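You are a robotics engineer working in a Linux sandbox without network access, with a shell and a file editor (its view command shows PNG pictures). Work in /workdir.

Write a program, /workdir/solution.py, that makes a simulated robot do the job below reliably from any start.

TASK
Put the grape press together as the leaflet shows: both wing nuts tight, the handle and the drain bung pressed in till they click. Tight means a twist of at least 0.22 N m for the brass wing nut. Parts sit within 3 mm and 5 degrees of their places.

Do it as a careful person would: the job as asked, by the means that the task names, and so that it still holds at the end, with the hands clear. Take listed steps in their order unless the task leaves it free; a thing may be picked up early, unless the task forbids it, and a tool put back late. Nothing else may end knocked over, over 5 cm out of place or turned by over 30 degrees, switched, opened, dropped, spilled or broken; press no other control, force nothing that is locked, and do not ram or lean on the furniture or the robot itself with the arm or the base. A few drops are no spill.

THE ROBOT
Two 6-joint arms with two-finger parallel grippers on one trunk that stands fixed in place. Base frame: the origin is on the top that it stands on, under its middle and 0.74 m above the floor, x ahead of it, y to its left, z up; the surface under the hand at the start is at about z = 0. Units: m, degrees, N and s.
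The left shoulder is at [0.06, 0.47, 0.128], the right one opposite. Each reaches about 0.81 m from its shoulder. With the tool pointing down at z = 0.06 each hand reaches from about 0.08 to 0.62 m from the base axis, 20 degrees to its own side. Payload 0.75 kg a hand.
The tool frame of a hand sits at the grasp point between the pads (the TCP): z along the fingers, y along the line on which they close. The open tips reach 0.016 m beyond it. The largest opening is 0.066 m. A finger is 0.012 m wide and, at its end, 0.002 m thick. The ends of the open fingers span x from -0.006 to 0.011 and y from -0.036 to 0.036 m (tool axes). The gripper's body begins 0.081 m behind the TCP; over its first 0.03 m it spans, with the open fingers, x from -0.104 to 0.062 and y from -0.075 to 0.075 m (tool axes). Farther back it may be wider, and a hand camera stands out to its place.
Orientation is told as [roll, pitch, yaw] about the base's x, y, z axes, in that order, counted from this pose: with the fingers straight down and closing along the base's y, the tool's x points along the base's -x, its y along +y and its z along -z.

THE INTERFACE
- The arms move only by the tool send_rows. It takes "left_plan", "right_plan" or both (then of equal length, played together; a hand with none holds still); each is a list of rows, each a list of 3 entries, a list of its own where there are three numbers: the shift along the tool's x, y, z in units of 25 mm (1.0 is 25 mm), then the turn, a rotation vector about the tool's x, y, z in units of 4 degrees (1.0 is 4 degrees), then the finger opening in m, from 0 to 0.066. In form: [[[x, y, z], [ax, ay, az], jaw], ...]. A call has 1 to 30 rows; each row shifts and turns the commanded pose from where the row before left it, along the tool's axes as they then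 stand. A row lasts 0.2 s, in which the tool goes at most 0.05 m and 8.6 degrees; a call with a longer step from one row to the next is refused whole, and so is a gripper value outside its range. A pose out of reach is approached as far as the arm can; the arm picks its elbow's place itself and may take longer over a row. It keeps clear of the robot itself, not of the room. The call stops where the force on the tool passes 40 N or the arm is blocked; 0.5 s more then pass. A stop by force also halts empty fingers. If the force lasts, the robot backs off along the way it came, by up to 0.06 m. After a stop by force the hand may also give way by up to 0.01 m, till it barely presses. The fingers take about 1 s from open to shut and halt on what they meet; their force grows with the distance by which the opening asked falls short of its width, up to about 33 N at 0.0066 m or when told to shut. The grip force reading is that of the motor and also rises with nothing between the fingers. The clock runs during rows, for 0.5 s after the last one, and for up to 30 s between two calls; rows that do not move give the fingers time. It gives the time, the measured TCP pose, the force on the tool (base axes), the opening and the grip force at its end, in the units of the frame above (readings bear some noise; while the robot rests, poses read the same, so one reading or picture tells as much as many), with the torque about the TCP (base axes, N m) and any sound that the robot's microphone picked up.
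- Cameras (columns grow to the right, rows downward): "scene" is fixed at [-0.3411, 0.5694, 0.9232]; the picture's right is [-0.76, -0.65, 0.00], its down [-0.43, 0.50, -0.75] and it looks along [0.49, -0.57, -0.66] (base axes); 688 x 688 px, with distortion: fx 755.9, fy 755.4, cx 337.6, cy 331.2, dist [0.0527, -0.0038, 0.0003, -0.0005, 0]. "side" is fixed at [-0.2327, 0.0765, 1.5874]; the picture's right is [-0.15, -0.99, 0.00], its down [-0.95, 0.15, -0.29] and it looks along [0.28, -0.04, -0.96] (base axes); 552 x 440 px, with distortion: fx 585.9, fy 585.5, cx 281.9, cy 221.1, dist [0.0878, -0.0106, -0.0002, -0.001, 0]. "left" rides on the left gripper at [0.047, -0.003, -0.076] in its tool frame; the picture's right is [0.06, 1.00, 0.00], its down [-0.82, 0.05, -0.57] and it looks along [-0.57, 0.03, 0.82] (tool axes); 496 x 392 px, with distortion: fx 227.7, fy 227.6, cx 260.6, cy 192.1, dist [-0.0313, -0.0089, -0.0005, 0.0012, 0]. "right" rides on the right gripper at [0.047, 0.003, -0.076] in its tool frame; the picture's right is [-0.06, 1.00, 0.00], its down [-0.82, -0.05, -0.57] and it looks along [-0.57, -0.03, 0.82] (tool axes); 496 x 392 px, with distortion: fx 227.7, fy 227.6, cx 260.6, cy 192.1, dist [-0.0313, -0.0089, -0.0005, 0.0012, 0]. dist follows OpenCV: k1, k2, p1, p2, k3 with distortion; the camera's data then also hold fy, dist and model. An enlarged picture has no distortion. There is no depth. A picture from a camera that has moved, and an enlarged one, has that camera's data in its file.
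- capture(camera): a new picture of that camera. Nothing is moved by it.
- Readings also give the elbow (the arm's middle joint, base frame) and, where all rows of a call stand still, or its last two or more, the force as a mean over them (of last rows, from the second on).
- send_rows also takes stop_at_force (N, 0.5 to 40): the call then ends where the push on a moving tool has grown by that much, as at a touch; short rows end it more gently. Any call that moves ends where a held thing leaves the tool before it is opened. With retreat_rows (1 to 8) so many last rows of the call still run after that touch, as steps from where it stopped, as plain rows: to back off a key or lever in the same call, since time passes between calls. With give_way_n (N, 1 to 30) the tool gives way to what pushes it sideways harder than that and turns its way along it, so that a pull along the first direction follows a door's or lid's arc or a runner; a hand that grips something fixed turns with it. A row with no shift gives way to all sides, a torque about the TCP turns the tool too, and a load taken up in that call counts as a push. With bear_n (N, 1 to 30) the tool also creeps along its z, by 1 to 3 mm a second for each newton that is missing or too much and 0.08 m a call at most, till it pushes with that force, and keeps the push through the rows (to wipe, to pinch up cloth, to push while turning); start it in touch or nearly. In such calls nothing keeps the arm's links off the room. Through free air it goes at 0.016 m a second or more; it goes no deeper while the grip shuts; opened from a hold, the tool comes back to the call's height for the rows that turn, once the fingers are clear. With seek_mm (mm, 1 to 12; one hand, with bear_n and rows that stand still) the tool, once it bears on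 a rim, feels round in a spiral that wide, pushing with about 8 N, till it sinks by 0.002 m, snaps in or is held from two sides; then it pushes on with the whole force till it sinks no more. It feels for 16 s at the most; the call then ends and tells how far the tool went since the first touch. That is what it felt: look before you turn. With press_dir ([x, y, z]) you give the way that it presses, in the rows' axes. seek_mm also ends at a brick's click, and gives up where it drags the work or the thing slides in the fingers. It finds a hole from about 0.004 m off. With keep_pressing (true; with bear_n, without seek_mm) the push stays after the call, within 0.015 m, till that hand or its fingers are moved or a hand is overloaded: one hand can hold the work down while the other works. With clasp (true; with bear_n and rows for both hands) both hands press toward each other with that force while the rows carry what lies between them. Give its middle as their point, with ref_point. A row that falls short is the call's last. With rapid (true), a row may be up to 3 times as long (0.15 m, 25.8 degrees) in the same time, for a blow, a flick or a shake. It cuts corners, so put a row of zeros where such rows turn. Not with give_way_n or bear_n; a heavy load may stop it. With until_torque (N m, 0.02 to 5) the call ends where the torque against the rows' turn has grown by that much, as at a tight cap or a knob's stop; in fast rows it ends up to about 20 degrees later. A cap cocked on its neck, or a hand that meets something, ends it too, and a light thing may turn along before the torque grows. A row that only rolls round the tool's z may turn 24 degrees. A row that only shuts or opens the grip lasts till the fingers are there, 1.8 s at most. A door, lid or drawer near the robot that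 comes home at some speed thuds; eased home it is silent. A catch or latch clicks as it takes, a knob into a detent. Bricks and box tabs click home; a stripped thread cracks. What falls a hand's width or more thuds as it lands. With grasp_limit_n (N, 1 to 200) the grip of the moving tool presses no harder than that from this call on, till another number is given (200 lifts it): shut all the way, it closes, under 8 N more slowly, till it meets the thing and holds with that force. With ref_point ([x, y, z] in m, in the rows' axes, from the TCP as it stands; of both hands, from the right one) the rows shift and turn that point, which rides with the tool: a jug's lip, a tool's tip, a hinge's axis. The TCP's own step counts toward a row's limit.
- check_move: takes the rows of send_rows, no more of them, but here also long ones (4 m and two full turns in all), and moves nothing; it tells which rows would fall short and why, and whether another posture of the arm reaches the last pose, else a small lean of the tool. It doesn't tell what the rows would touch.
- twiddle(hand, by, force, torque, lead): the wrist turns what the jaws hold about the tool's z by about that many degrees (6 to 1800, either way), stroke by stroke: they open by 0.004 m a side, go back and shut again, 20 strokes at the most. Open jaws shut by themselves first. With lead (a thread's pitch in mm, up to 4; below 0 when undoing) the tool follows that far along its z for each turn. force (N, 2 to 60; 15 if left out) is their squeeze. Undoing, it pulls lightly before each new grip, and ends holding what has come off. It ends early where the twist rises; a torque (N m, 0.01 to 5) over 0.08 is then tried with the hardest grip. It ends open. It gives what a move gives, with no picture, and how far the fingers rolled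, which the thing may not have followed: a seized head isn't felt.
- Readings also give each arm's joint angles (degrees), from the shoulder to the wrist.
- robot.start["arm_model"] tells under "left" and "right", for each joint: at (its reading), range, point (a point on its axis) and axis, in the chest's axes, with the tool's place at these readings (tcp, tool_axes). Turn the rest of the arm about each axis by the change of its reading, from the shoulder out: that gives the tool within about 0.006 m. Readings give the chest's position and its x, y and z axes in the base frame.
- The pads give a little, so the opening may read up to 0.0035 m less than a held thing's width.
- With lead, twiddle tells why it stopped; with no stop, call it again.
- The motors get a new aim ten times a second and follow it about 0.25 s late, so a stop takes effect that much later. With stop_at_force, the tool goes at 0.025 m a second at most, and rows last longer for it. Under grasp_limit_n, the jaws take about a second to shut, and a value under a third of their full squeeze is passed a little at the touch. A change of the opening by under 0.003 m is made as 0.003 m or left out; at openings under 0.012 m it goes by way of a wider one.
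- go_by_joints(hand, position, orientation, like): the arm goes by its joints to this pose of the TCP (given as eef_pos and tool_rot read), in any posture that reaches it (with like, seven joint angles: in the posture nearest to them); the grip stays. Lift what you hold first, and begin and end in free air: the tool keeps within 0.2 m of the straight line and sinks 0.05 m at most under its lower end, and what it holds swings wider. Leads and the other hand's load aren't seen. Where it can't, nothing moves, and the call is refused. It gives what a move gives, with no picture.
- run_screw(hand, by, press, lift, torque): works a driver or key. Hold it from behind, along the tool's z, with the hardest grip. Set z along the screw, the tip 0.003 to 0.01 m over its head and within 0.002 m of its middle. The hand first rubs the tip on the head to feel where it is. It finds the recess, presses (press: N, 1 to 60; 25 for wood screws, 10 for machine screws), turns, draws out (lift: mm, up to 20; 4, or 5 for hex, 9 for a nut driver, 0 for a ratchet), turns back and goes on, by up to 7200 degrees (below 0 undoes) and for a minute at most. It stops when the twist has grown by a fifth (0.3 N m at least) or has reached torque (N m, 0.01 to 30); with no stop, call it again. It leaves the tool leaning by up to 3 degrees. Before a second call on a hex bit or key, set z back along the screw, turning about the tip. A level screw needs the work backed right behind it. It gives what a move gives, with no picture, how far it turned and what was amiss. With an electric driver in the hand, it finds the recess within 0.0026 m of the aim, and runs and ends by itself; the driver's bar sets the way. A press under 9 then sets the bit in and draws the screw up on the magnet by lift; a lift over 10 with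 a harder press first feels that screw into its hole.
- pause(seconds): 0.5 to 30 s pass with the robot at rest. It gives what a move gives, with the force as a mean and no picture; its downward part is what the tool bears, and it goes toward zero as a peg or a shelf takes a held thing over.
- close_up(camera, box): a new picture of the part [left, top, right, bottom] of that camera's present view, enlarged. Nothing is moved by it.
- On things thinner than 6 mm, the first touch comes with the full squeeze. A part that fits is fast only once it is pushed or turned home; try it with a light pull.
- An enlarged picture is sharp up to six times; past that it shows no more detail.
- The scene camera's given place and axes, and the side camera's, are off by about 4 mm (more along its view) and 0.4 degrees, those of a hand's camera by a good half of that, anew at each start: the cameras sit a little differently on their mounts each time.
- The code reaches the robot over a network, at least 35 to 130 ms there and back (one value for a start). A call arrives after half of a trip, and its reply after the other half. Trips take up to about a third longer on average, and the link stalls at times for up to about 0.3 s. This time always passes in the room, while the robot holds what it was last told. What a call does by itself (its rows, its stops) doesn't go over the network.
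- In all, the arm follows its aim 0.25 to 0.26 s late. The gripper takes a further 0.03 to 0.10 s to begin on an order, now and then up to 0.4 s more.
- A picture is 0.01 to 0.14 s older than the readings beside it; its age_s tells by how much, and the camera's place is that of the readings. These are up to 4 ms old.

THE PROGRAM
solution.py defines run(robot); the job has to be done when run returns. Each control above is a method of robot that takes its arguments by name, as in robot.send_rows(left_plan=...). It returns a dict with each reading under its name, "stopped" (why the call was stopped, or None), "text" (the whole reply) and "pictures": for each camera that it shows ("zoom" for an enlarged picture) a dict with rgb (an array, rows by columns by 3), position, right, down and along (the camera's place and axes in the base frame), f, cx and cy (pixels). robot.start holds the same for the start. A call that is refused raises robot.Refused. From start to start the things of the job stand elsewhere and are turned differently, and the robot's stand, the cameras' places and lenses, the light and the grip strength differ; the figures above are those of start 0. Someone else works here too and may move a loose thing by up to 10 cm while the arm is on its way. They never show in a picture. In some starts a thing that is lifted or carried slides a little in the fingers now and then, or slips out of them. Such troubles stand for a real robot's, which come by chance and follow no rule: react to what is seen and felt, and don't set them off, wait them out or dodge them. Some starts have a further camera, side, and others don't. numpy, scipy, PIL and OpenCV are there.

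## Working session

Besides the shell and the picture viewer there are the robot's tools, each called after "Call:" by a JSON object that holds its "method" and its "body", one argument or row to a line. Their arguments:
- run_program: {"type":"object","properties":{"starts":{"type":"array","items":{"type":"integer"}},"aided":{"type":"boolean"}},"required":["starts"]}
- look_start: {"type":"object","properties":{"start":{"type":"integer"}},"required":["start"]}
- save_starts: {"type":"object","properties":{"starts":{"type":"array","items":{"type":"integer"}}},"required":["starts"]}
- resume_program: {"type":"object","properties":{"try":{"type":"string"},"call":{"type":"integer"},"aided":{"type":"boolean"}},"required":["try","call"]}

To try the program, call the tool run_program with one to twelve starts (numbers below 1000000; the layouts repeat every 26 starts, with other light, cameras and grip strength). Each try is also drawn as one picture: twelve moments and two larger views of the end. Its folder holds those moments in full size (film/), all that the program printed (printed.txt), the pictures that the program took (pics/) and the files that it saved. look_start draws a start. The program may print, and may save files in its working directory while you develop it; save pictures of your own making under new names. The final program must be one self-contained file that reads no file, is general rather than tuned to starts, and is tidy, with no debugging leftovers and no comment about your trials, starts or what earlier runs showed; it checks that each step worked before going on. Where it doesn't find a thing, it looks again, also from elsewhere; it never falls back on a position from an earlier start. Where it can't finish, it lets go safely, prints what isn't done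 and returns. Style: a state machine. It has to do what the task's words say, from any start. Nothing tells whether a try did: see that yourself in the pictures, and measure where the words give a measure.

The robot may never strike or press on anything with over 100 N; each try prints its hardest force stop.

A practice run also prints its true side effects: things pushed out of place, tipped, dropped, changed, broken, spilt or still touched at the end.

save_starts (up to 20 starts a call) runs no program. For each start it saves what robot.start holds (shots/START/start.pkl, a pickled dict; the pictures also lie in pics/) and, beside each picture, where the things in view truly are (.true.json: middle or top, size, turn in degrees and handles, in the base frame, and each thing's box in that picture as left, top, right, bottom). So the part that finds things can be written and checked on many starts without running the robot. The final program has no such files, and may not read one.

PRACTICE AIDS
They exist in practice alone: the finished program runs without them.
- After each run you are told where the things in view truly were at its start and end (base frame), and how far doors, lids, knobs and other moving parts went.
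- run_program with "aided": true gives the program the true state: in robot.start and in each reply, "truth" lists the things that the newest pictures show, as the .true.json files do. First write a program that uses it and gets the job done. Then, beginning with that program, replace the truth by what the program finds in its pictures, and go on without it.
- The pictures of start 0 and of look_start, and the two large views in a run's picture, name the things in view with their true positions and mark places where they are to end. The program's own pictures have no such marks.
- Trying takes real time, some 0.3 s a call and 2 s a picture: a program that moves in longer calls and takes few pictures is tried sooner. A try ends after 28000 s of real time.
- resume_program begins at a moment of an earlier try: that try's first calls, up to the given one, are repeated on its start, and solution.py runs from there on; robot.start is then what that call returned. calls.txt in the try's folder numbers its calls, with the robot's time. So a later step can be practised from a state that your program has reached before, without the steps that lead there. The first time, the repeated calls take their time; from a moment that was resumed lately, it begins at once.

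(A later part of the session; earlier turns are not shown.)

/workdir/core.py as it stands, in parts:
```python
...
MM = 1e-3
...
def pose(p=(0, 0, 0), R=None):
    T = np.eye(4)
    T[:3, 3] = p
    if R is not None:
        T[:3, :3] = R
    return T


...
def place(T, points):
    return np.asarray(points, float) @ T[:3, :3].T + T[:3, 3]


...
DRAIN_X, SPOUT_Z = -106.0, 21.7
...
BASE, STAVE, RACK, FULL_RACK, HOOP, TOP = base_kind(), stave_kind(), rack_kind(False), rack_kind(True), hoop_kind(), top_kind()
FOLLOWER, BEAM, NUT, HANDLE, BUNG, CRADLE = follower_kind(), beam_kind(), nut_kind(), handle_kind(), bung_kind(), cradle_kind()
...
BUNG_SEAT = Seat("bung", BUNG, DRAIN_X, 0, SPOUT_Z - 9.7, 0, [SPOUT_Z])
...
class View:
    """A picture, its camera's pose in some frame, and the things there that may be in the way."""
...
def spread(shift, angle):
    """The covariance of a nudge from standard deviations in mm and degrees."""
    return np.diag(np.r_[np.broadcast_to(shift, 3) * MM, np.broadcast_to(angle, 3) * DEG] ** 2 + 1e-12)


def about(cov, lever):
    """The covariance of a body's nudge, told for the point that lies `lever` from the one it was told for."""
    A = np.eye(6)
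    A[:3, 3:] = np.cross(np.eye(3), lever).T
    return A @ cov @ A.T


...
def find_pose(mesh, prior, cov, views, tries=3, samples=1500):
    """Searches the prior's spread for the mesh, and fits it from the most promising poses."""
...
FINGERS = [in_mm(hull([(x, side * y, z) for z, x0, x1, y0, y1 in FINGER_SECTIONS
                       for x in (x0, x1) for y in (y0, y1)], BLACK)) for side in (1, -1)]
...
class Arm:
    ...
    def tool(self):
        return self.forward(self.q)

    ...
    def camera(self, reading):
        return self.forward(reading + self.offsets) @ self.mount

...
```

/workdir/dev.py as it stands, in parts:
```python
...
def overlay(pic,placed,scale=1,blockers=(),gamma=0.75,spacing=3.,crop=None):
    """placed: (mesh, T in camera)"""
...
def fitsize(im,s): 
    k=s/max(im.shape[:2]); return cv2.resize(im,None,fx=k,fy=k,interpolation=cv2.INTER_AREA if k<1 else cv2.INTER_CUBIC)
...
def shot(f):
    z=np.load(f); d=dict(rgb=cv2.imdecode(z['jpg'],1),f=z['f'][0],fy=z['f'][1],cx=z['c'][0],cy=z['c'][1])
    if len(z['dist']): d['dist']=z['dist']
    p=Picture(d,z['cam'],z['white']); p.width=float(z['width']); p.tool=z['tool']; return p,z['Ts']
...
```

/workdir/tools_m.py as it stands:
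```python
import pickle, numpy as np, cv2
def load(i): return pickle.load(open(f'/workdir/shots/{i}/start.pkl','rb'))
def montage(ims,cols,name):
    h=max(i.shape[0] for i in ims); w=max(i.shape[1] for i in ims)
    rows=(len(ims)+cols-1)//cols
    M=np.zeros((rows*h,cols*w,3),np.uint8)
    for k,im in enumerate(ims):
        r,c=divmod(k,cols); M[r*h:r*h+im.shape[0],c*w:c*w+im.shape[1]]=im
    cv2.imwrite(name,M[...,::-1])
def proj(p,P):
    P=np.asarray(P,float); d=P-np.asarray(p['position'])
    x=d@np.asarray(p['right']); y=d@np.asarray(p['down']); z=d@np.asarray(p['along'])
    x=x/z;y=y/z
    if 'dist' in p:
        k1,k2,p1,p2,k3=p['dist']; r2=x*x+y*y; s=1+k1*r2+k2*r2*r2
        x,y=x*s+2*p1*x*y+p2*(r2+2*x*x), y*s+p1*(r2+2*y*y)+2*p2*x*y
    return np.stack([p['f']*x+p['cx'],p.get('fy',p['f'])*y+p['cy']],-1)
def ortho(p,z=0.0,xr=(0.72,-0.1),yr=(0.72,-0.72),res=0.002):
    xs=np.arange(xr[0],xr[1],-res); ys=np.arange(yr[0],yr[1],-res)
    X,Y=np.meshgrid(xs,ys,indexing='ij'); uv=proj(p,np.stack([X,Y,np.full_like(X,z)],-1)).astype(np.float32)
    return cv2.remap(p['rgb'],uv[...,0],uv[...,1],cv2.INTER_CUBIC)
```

View /workdir/tmp/a.png

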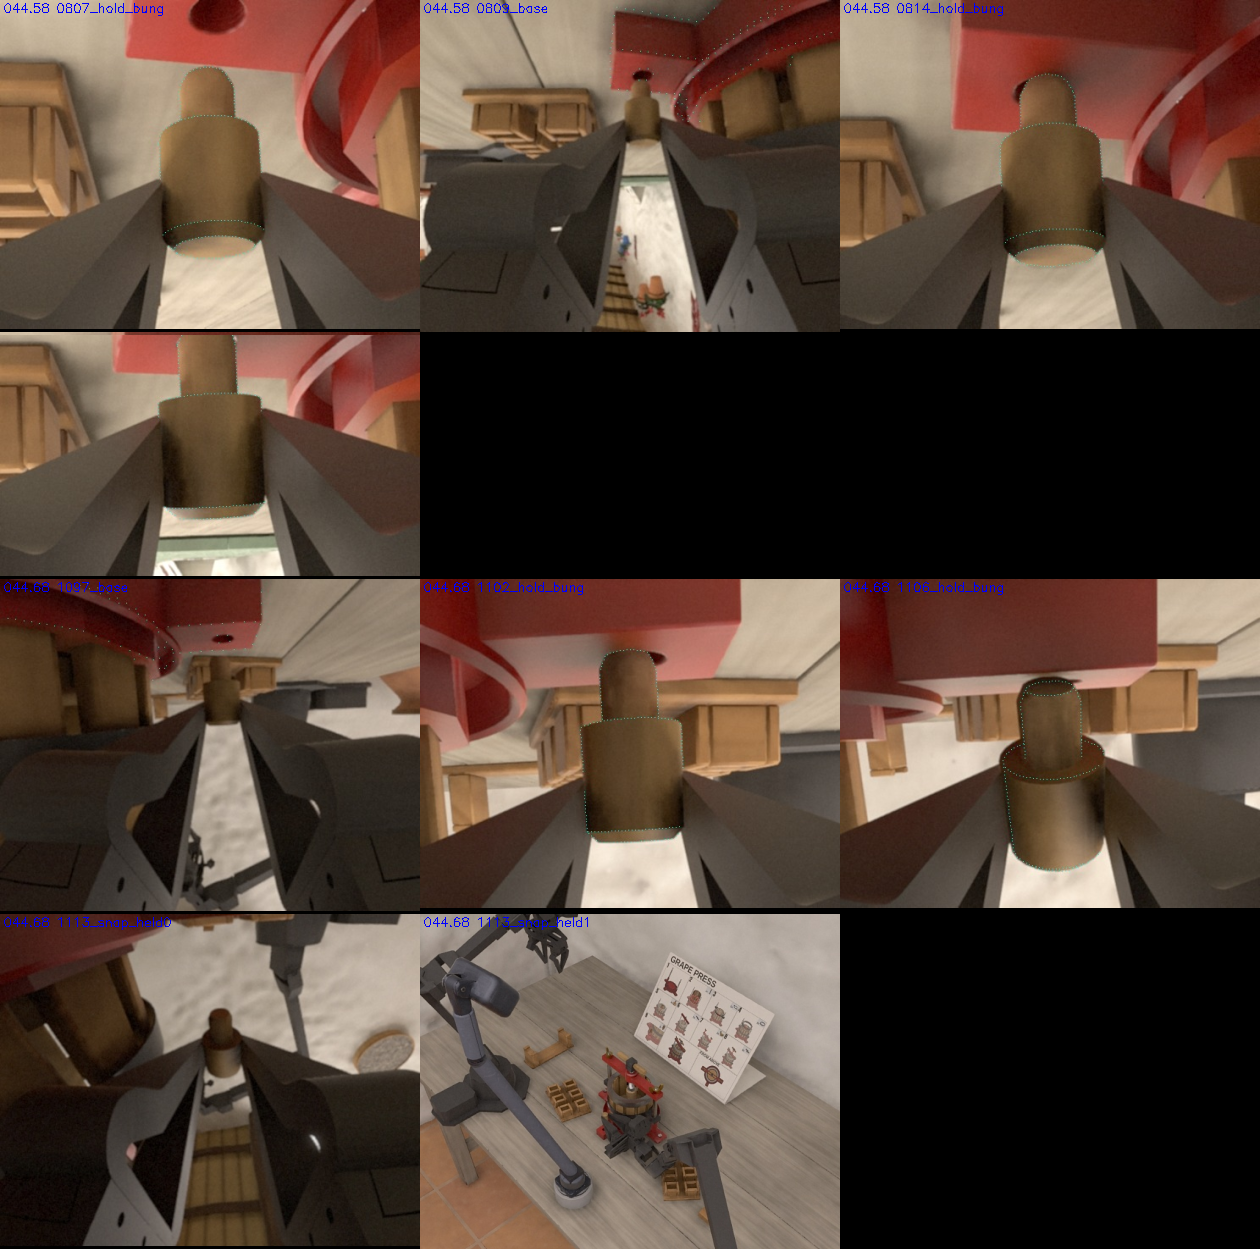

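```bash
cd /workdir && cat > tmp/b1.py <<'E'
from dev import *
import glob
ims=[]
for run in (52,53,57,58,61,68):
    fs=sorted(glob.glob(f'/workdir/runs/044_start{run}/v/*hold_bung.npz'))
    n0=int(os.path.basename(fs[0])[:4])
    bs=[f for f in sorted(glob.glob(f'/workdir/runs/044_start{run}/v/*_base.npz')) if int(os.path.basename(f)[:4])>=n0]
    pb,Tb=shot(bs[0]); Tb=Tb[0]
    for f in fs[:2]:
        p,Ts=shot(f); v=View(p,p.camera,[(BUNG.mesh,Ts[0])]+[(m,p.tool@pose((0,s*p.width/2,0))) for m,s in zip(FINGERS,(1,-1))])
        cov=about(spread((2,2,1.5),0.3),Tb[:3,3]-place(Tb,BUNG_SEAT.T[:3,3]))
        fit=find_pose(BASE.mesh,Tb,cov,[v])
        h=np.array([DRAIN_X,0,SPOUT_Z])*MM
        print(run,os.path.basename(f)[:4],'hole shift',(place(fit.T,h)-place(Tb,h))*1e3,'%.2f'%fit.share,fit.count,'tip-hole',(Ts[0][:3,3]-place(fit.T,h))*1e3,'view',p.camera[:3,2].round(2))
        if run in (58,68,57): ims.append(fitsize(overlay(p,[(BASE.mesh,v.to_camera@fit.T),(BUNG.mesh,v.to_camera@Ts[0])],gamma=.6),420))
cv2.imwrite('/workdir/tmp/a.png',np.vstack([np.hstack(ims[0::2]),np.hstack(ims[1::2])])[...,::-1])
E
./py tmp/b1.py
```

```text
52 0831 hole shift [-0.13  0.72  0.34] 0.52 85 tip-hole [-1.61 -6.65  9.54] view [ 0.47 -0.87 -0.17]
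52 0836 hole shift [-0.4   1.1   0.56] 0.54 73 tip-hole [ 0.08 -0.28 -3.  ] view [ 0.47 -0.87 -0.18]
53 0967 hole shift [ 0.26  0.83 -0.11] 0.52 147 tip-hole [-1.83 -3.33  4.61] view [0.51 0.85 0.13]
53 0974 hole shift [ 0.32  0.67 -0.07] 0.56 114 tip-hole [-0.79 -1.44 -2.27] view [0.52 0.85 0.13]
57 0836 hole shift [0. 0. 0.] 0.00 0 tip-hole [  20.92 -448.97   14.69] view [-0.86  0.1  -0.5 ]
57 0839 hole shift [0. 0. 0.] 0.00 0 tip-hole [ 141.32 -453.49   17.68] view [ 0.64  0.58 -0.5 ]
58 0807 hole shift [ 0.34 -1.25 -0.39] 0.64 59 tip-hole [-2.91 -1.3  12.98] view [ 0.21 -0.96 -0.17]
58 0814 hole shift [ 0.09 -1.72 -0.15] 0.59 58 tip-hole [0.25 2.13 0.19] view [ 0.21 -0.96 -0.17]
61 0979 hole shift [0. 0. 0.] 0.00 0 tip-hole [ -61.14 -327.53   17.55] view [-0.04  0.58 -0.82]
61 0981 hole shift [0. 0. 0.] 0.00 0 tip-hole [-74.91 -88.6   16.74] view [-0.39  0.42 -0.82]
68 1095 hole shift [0.14 0.09 0.64] 0.70 26 tip-hole [-1.51 -1.02  9.22] view [0.03 0.99 0.13]
68 1102 hole shift [0.15 0.59 0.58] 0.69 40 tip-hole [ 1.44 -3.39  0.23] view [0.04 0.99 0.14]
```

View /workdir/tmp/a.png

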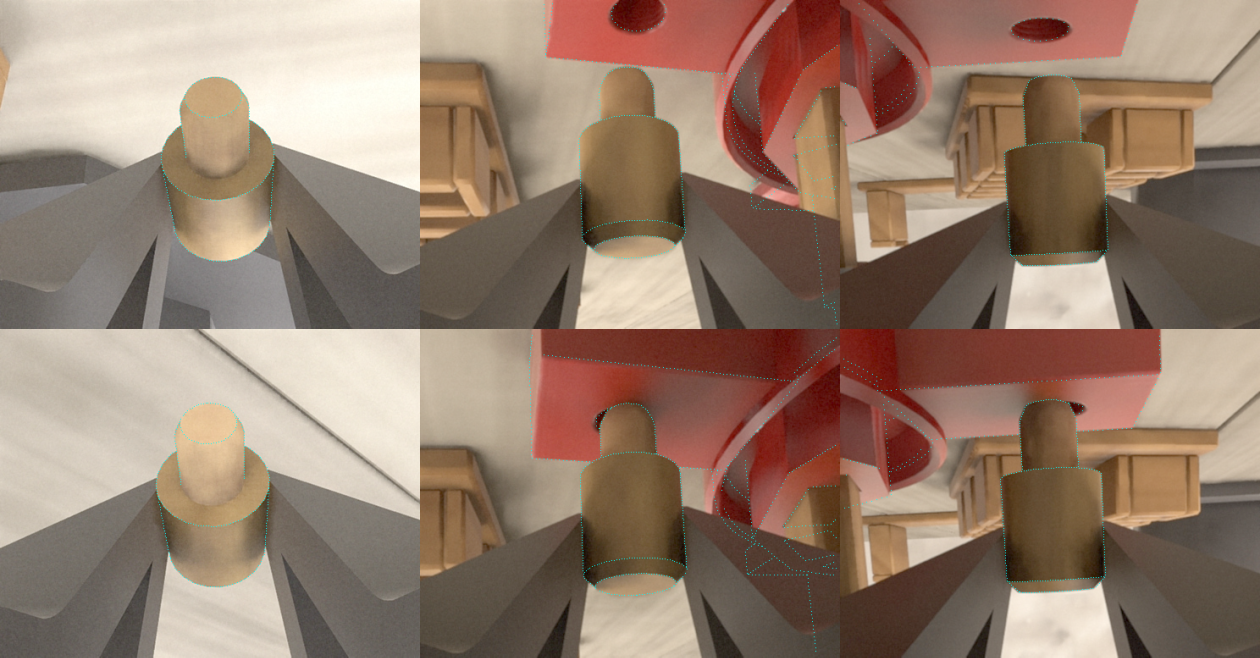

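```bash
cd /workdir; wc -l src/*; ls runs | tail -5; nproc
```

```text
   118 src/a_geom.py
   145 src/b_mesh.py
   236 src/c_parts.py
   329 src/d_vision.py
   346 src/e_arm.py
   124 src/f_space.py
   184 src/g_find.py
   139 src/h_cell.py
   182 src/i_plan.py
   208 src/j_hands.py
   444 src/k_job.py
  2455 total
044_start57
044_start58
044_start61
044_start64
044_start68
2
```

```bash
cd /workdir; cat src/k_job.py
```

```text
# ---------------------------------------------------------------- the state machine

SEATS = SLOTS + [HOOP_SEAT, TOP_SEAT, FOLLOWER_SEAT, BEAM_SEAT] + NUT_SEATS + [HANDLE_SEAT, BUNG_SEAT]
SEARCH_STEPS = [(0, 0), (0, 0)] + [(r * math.cos(2.4 * k), r * math.sin(2.4 * k)) for k, r in enumerate(np.linspace(1.2, 3, 10))]
TIGHT = 0.22        # N m
PATIENCE = 12       # setbacks at one seat


class Job(Hands):
    """Each state is a method that returns the next state."""

    def __init__(self, robot):
        super().__init__(robot)
        self.state, self.seat, self.plan, self.finished = "look", None, None, []
        self.setbacks = self.mishaps = self.pressings = 0

    def step(self):
        try:
            self.state = getattr(self, self.state)()
        except (Setback, Stopped, self.robot.Refused) as trouble:
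            print(f"Setback in {self.state}: {trouble}"[:70])
            LOG('SETBACK', self.state, self.seat and self.seat.name, str(trouble)[:60], [f.name for f in traceback.extract_tb(trouble.__traceback__)][2:5])  #D
            self.setbacks += 1
            self.state = "recover" if self.setbacks < PATIENCE + 6 else "done" if self.state == "stop" else "stop"

    def open_seats(self):
        return [seat for seat in SEATS if seat not in self.finished]

    @property
    def part(self):
        """The part that is at the present seat."""
        return next((thing for thing in self.things if thing.seat is self.seat), None)

    def seated_pose(self, part):
        """The pose that a part has when it is home, turned as near as may be to the one it has."""
        T = self.base.T @ part.seat.T
        if part.kind is NUT or not part.kind.turns:
            return T @ flat_pose(0, 0, yaw_of(inverse(T) @ part.T))
        return min(part.kind.alike(T), key=lambda T: norm(offset(T, part.T)[3:]))

    def look(self):
        self.rise()
        self.go_high(self.arms[1], self.home(self.arms[1]))
        self.survey(SURVEY_SPOTS)
        for arm in self.arms:
            arm.white = np.median([picture.white for picture in self.pictures if picture.arm is arm], 0)
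        self.find_base()
        for arm in self.arms:
            self.calibrate(arm)
            self.go_high(arm, self.home(arm))
        self.find_things()
        LOG('found', [(t.kind.name, t.centre.round(3).tolist()) for t in self.things if t.kind is not STAVE])  #D
        SAVE(self, 'found')  #D
        return "choose"

    def choose(self):
        seats = self.open_seats()
        if not seats or self.setbacks > PATIENCE:
            return "stop"
        if self.lost:
            return "search"
        self.seat, self.plan = seats[0], None
        if self.part:
            return "reach_nut" if self.seat.kind is NUT else "press"
        if not self.loose(self.seat.kind):
            raise Setback(f"no {self.seat.kind.name} was found")
        for seat in seats:
            for thing in self.loose(seat.kind) if seat.kind is not self.seat.kind else ():
                if self.crowds(thing) if seat is BEAM_SEAT else self.will_be_shut_in(thing):
                    self.plan, _ = self.relay(thing, self.leaves(seat, self.solids(thing)), self.spots(thing, 0.025))
                    if self.plan:
                        return "take"
        self.plan, leaves = self.share_out([seat for seat in seats if seat.kind is self.seat.kind])
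        thing, cost = self.plan.thing, self.plan.cost
        least = cheapest(leaves).cost + cheapest(self.takes(thing)).cost
        for tight in (False, True):
            if cost > max(6, least + (9 if tight else 2)):
                first, both = self.relay(thing, leaves, self.tight_spots(thing) if tight else self.spots(thing, 0.02))
                if first and both + 2 < cost:
                    self.plan, cost = first, both
        if self.plan.cost >= NEVER:
            raise Setback(f"no way to fit the {self.seat.name}")
        return "take"

    def take(self):
        plan = self.plan
        arm, thing, grip = plan.arm, plan.thing, plan.grip
        LOG('==', self.seat.name if plan.rest is None else 'relay ' + plan.thing.kind.name, plan.arm.hand, 'grip', plan.thing.kind.grips.index(plan.grip), plan.cost, plan.take.T[:3, 3], plan.leave.T[:3, 3])  #D
        thing.failures.update({(arm, grip): 1.0, arm: 0.5})
        balls = carried_balls(thing.kind, inverse(grip.T), grip.width)
        if free_path(arm, plan.take.lifted, plan.leave.lifted, balls, self.solids(thing)) is None:
            self.attempts[self.seat, arm, grip] += 2 * (plan.rest is None)
            raise Setback(f"no free path for the {thing.kind.name}")
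        self.mishaps = 0
        self.grasp(arm, thing, grip, plan.take)
        self.attempts[self.seat, arm, grip] += plan.rest is None
        return "insert" if plan.rest is None else "put_down"

    def has_slid(self):
        """Looks at the held part, and tells whether it sits too far off for the plan to hold good."""
        self.see_hold(self.arm)
        slip = offset(self.plan.grip.T, inverse(self.hold))
        return norm(slip[:3]) > 8 * MM or norm(slip[3:]) > 10 * DEG

    def put_down(self):
        arm, stop = self.plan.arm, self.plan.leave
        for arrived in (False, True):
            with contextlib.suppress(Setback):
                if self.has_slid():
                    return "set_aside"
            if not arrived:
                self.go(arm, self.posture_for(arm, raised(stop.T, LIFT), stop.lifted))
        self.bring(arm, raised(stop.T, 5 * MM), 0.3)
        left = self.bring(arm, raised(stop.T, -4 * MM), 0.12, learn=False)
        LOG('down', left * 1e3)  #D
        self.let_go(arm, self.plan.grip.opening)
        self.plan.thing.T = self.plan.rest
        self.plan.thing.failures.clear()
        return "choose"

    def insert(self):
        arm, stop, seat = self.plan.arm, self.plan.leave, self.seat
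        in_base = inverse(self.base.T) @ stop.T
        path = self.route(arm, stop.lifted)
        path = path[:self.open_view(arm, path) + 1]
        arm.clicked, self.pressings = False, 0
        for aside in SEARCH_STEPS:
            self.travel(arm, path)
            if self.has_slid():
                return "replan"
            self.go(arm, self.posture_for(arm, raised(stop.T, seat.lift), stop.lifted))
            goal = self.see_press(arm) @ in_base
            goal = pose(goal[:3, 3], stop.T[:3, :3])
            if self.lower(arm, seat, goal, np.r_[aside, 0] * MM):
                return "start_thread" if seat.kind is NUT else "release"
            self.bring(arm, raised(goal, seat.lift), 0.3, learn=False)
            path = self.route(arm, path[-1])
        self.mishaps += 3
        raise Setback(f"the {seat.name} does not go in")

    def replan(self):
        """Suits the way into the seat to how the part now sits in the fingers."""
        plan = self.plan
        plan.grip = plan.grip.at(inverse(self.hold))
        stop = self.leave(plan.arm, plan.grip, self.seat, self.solids(self.held))
        LOG('replan', stop.cost)  #D
        if stop.cost > 6 or self.seat.kind is NUT:
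            return "set_aside"
        plan.leave = stop
        return "insert"

    def lower(self, arm, seat, goal, aside):
        """Lowers the held part past each height at which it may catch; tells whether it got all the way down."""
        points = place(self.hold, seat.kind.balls[:, :3])
        err = lambda: f6(offset(goal, arm.tool @ self.hold))  #D
        arm.settle(raised(shifted(goal, aside), seat.gates[0] + 3 * MM) @ inverse(self.hold), points, 0.6 * MM)
        LOG('over', err())  #D
        for gate in seat.gates:
            if gate is not seat.gates[0]:
                self.bring(arm, raised(goal, gate + 3 * MM), 0.25, learn=False)
                LOG('above %.0f' % (gate * 1e3), err())  #D
            if not self.pass_gate(arm, seat, shifted(raised(goal, gate), aside)):
                return False
        if seat.slide:
            return True
        left = self.bring(arm, raised(goal, -3 * MM), 0.2, learn=False) - 3 * MM
        LOG('down', err())  #D
        return left < 4 * MM or seat.clicks

    def pass_gate(self, arm, seat, gate):
        """Works the held part down past the pose `gate`, swaying it where it catches."""
        err = lambda: f6(offset(gate, arm.tool @ self.hold))  #D
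        self.bring(arm, raised(gate, -(5 if seat.kind is STAVE else 4) * MM), 0.12, learn=False)
        LOG('gate', err())  #D
        for burst in range(4):
            if seat.kind is not STAVE:
                self.see_hold(arm)
            height = self.height_over(arm, gate)
            if -3 * MM < height < -1.2 * MM:
                height = self.bring(arm, raised(gate, -7 * MM), 0.12, learn=False) - 6 * MM
                LOG('more', err())  #D
            if height < -3 * MM or seat.kind is STAVE or burst == 3:
                return height < -3 * MM
            arm.push = -UP * 3, self.hold[:3, 3]
            with contextlib.suppress(Stopped):
                arm.sway_to(raised(gate, -1 * MM) @ inverse(self.hold), self.hold[:3, 3], 4.5 * MM,
                            1.5 * DEG * bool(seat.kind.turns))
            arm.push = None
            LOG('sway', err())  #D

    def release(self):
        part = self.held
        self.let_go(self.arm, self.plan.grip.release)
        part.seat = self.seat
        if not self.seat.clicks:
            part.T = self.seated_pose(part)
        return "check"

    def refit_in_seat(self, arm, part):
        """Fits a part that may have come to rest anywhere on the way down to its seat."""
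        home, top = self.seated_pose(part), self.seat.slide + self.seat.gates[-1]
        self.refit(arm, part, 1.5, 1.5, 2, [raised(home, z) for z in np.arange(0, min(top, 0.07) + MM, 0.012)])

    def check(self):
        """Looks whether the part is home, and has it pressed down if it stands too high."""
        arm, part = self.arm, self.part
        self.refit_in_seat(arm, part)
        home, points = self.seated_pose(part), part.kind.balls[:, :3]
        high = (place(part.T, points) - place(home, points))[:, 2].max()
        LOG('seated', f6(offset(home, part.T)), 'high', high * 1e3, arm.clicked)  #D
        if self.pressings < 4 and (high > 2.8 * MM or self.seat.clicks and not arm.clicked):
            return "press"
        if high > 2.8 * MM and not arm.clicked:
            part.seat = None
            raise Setback(f"the {self.seat.name} stands too high")
        part.T = home
        return self.finish()

    def finish(self):
        self.finished.append(self.seat)
        self.setbacks = 0
        return "choose"

    def press(self):
        """Presses the part down with the shut fingertips, where it stands highest."""
        part = self.part
        home, solids, tip = self.seated_pose(part), self.solids(part), TIP * MM
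        sink = inverse(part.T) @ home

        def way(arm, grip):
            rises = [(T, (place(T @ grip.T, tip) - place(part.T @ sink @ inverse(part.T) @ T @ grip.T, tip))[2])
                     for T in part.kind.alike(part.T)]
            poses = [T for T, rise in rises if rise > max(rise for _, rise in rises) - 1 * MM]
            return best_stop(arm, grip, poses, LIFT, solids, 0.0, grip.cost), arm, grip
        stop, arm, grip = min((way(arm, grip) for arm in self.arms for grip in part.kind.presses), key=lambda way: way[0].cost)
        if stop.cost >= NEVER:
            part.seat = None if self.setbacks > 1 else part.seat
            raise Setback(f"no way to press the {part.kind.name}")
        LOG('press', arm.hand, part.kind.presses.index(grip), stop.cost, stop.at / DEG)  #D
        arm.clicked = self.arm.clicked
        self.move(arm, stop.lifted, 0.04)
        before = part.T
        self.refit_in_seat(arm, part)
        if abs(part.T[2, 3] - before[2, 3]) > 8 * MM:
            return "check"
        arm.set_jaw(0)
        tool = stop.T @ grip.T
        tool = shifted(tool, place(part.T @ inverse(before) @ tool, tip) - place(tool, tip))
        arm.settle(raised(tool, 4 * MM), tip[None])
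        self.line(arm, raised(tool, -1 * MM), 0.12, learn=False)
        q = arm.solve(tool, arm.q)
        forces = (range(6, 34, 3), (9, 18, 27, 36), (10, 25, 44))[min(self.pressings, 2)] if self.seat.clicks else (4, 8, 12)
        self.pressings += 1
        with contextlib.suppress(Stopped):
            for force in forces:
                arm.push = -UP * force, tip
                arm.track(np.array([q, q]), learn=False, relax=False, sinking=True)
                LOG(force, (place(arm.tool, tip) - place(tool, tip)) * 1e3, arm.force)  #D
                if arm.clicked:
                    break
        arm.push = None
        self.line(arm, raised(tool, LIFT), learn=False)
        arm.set_jaw(0.04)
        return "check"

    # wing nuts

    def start_thread(self):
        arm, nut = self.arm, self.held
        arm.push = -UP * 2, self.hold[:3, 3]
        arm.follow([arm.q, arm.q], learn=False)
        arm.push = None
        axis, before = place(arm.tool, self.hold[:3, 3]), arm.q[5]
        arm.roll(STROKE, 10 * DEG)
        self.let_go(arm, 0.054, 0)
        nut.seat, nut.T = self.seat, flat_pose(*axis[:2], yaw_of(nut.T), axis[2])
        arm.roll(before - arm.q[5], 20 * DEG)
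        return "screw"

    def over_nut(self, arm, nut):
        """The posture in which a stroke begins: upright, or leaning a little where the arm is stretched."""
        T = flat_pose(*nut.T[:2, 3], yaw_of(nut.T), nut.T[2, 3])
        pinch, outward = place(T, Z * 13 * MM), unit((T[:3, 3] - arm.shoulder) * (1, 1, 0))
        for lean in range(5):
            leaning = pose(pinch, turn(np.cross(outward, UP) * lean * DEG)) @ pose(-pinch)
            found = [q for alike in NUT.alike(T) for q in arm.postures(leaning @ alike @ NUT.grips[0].T) if q[4] > 0]
            if found and (found[0][2] > 50 * DEG or lean == 4):
                return min(found, key=lambda q: q[5])
        raise Setback("the wing nut is out of reach")

    def reach_nut(self):
        nut = self.part
        arm = min(self.arms, key=lambda arm: abs(norm(nut.T[:2, 3] - arm.shoulder[:2]) - 0.4))
        q = self.over_nut(arm, nut)
        self.move(arm, arm.solve(arm.forward(q) @ pose(-Z * NUT_BACK_OFF * 1.5), q), 0.054)
        return "screw"

    def screw(self):
        arm, nut = self.arm, self.part
        friction, heights = [], []
        for _ in range(24):
            self.refit(arm, nut, 1.5, 1.0)
            heights.append(nut.T[2, 3] - self.seated_pose(nut)[2, 3])
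            LOG('nut', f6(offset(self.seated_pose(nut), nut.T)))  #D
            if len(heights) > 9 and min(heights[-2:]) > max(heights[-10:-6]) - 1 * MM:
                break
            q = self.over_nut(arm, nut)
            arm.follow([arm.q, q], 0.6)
            arm.settle(arm.forward(q), tolerance=0.8 * MM, tries=1)
            arm.set_jaw(0)
            before = arm.q[5]
            stopped = arm.roll(min(STROKE, JOINT_MAX[5] - arm.reading[5]), 10 * DEG, until_torque=0.15)
            LOG('rolled %.0f' % ((arm.q[5] - before) / DEG), 'twist', arm.twist, arm.force, 'w', arm.width * 1e3, 'q3', arm.q[2] / DEG)  #D
            twist = self.tighten(arm) - np.median(friction or [0.1]) if stopped else 0.0
            friction += [] if stopped else [arm.twist]
            nut.T = spun(nut.T, nut.T[:3, 3], before - arm.q[5])
            arm.set_jaw(0.054)
            if twist > TIGHT + 0.04:
                self.refit(arm, nut, 1.5, 1.0)
                LOG('tight', twist, f6(offset(self.seated_pose(nut), nut.T)))  #D
                if nut.T[2, 3] - self.seated_pose(nut)[2, 3] < 2.5 * MM:
                    nut.T = self.seated_pose(nut)
                    self.line(arm, arm.tool @ pose(-Z * NUT_BACK_OFF), 0.4)
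                    return self.finish()
            arm.roll(before - arm.q[5], 20 * DEG)
        raise Setback(f"the {self.seat.name} does not get tight")

    def tighten(self, arm):
        """Turns on in small steps while the twist grows, and tells the most that it came to."""
        twists = [-1.0]
        for _ in range(9):
            arm.roll(2 * DEG, 1 * DEG)
            twists.append(arm.twist)
            if twists[-1] > 2 * TIGHT or TIGHT < twists[-1] < max(twists[:-1]) + 0.01:
                break
        LOG('twists', np.array(twists[1:]), arm.width * 1e3)  #D
        return max(twists)

    # setbacks

    def recover(self):
        """Gets the hand clear, and goes on with what it holds or sets that aside."""
        arm = self.arm
        arm.push = None
        if not self.things:
            return "look"
        if self.held:
            arm.set_jaw(0)
            SNAP(self, 'held')  #D
            if arm.width < 2 * MM:
                self.lose(self.held, arm.tool[:3, 3])
        if not self.held:
            arm.set_jaw(max(arm.jaw, arm.width + 8 * MM))
            self.back_off(arm, -arm.tool[:3, 2])
            SNAP(self, 'recover')  #D
            return "choose"
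        self.mishaps += 1
        T, seat = arm.tool @ self.hold, self.base.T @ self.seat.T
        depth = seat[2, 3] + self.seat.slide + self.seat.lift - T[2, 3]
        if norm((T - seat)[:2, 3]) < 15 * MM and depth > 0:
            self.bring(arm, raised(T, depth), 0.25, learn=False)
        else:
            self.back_off(arm, UP)
        return "set_aside" if self.mishaps > 2 else "insert" if self.plan.rest is None else "put_down"

    def set_aside(self):
        """Finds the held part a free place on the bench."""
        arm, thing, best = self.arm, self.held, None
        grip, solids = self.plan.grip.at(inverse(self.hold)), self.solids(thing)
        handy = arm.shoulder[:2] + (0.28, -0.1 * arm.side) + np.random.uniform(-0.05, 0.05, 2)
        for index, (T, _) in enumerate(sorted(self.spots(thing, 0.025), key=lambda spot: norm(spot[0][:2, 3] - handy))[:300]):
            stop = best_stop(arm, grip, thing.kind.alike(T @ thing.kind.set_down), LIFT, solids, grip.opening)
            if best is None or stop.cost < best.leave.cost:
                best = Transfer(arm, thing, grip, stop, stop)
                best.rest = T
            if best.leave.cost < 1.5 + index / 20:
                break
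        LOG('aside', best and best.leave.cost, best and best.rest[:3, 3])  #D
        if best is None or best.leave.cost >= NEVER:
            raise Setback(f"no place for the {thing.kind.name}")
        self.plan = best
        return "put_down"

    def search(self):
        """Looks for a lost thing around where it was last seen, then all over the bench."""
        thing, near = self.lost[0]
        for arm in self.arms:
            self.move(arm, self.home(arm), OPEN)
        rounds, guesses, self.pictures = [(SURVEY_SPOTS, BENCH)], [], []
        if near is not None:
            rounds.insert(0, ([near[:2] + 0.09 * d[:2] for d in around(4)], (near[:2] - 0.2, near[:2] + 0.2)))
            guesses = [thing.T] + [self.base.T @ self.seat.T] * (thing.kind is self.seat.kind)
        for targets, area in rounds:
            self.survey(np.add(targets, np.random.uniform(-0.03, 0.03, np.shape(targets))))
            KEEP(self, thing, near)  #D
            survey = Survey([self.view(picture) for picture in self.pictures], area)
            for other in self.things:
                survey.explain(other.kind.mesh, other.T)
            found = survey.find(thing.kind)
            LOG('search', thing.kind.name, [(round(score, 2), place(T, thing.kind.centre), T[:3, 2]) for score, T in found if score], 'near', near)  #D
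            for T in [T for score, T in found if score > 0.2] + guesses:
                if self.confirm(thing, T):
                    return "choose"
            guesses = []
        self.setbacks += 3
        raise Setback(f"the {thing.kind.name} is not to be found")

    def confirm(self, thing, T):
        """Looks closely whether a lost thing is at a pose, and notes it there if so."""
        guess = Thing(thing.kind, T)
        arm = self.arm = self.arms[int(guess.centre[1] < 0)]
        fit = self.sight(arm, guess, 6, 1.5, 3) if self.hover(arm, guess.centre) else Fit(T)
        self.go_high(arm, self.home(arm))
        if fit.share < 0.4 or fit.count < 100:
            return False
        guess.T = fit.T
        if self.seat and thing.kind is self.seat.kind and norm((fit.T - self.base.T @ self.seat.T)[:2, 3]) < 6 * MM:
            guess.seat = self.seat
        self.things.append(guess)
        self.lost.pop(0)
        return True

    def stop(self):
        """Sets down what a hand may still hold, and takes both hands clear."""
        if self.held:
            arm = self.arm
            path = arm.straight(arm.q, raised(arm.tool, -place(arm.tool @ self.hold, self.held.kind.balls[:, :3])[:, 2].min()))
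            with contextlib.suppress(Stopped):
                arm.follow(path or [arm.q, arm.q], 0.15, stop_at_force=20)
            self.let_go(arm, OPEN)
        for arm in self.arms[::-1] if self.arm is self.arms[1] else self.arms:
            self.arm = arm
            self.go(arm, self.home(arm), OPEN)
        return "done"


def run(robot):
    job = Job(robot)
    while job.state != "done":
        job.step()
    for seat in job.open_seats():
        print("Not done:", seat.name)
```

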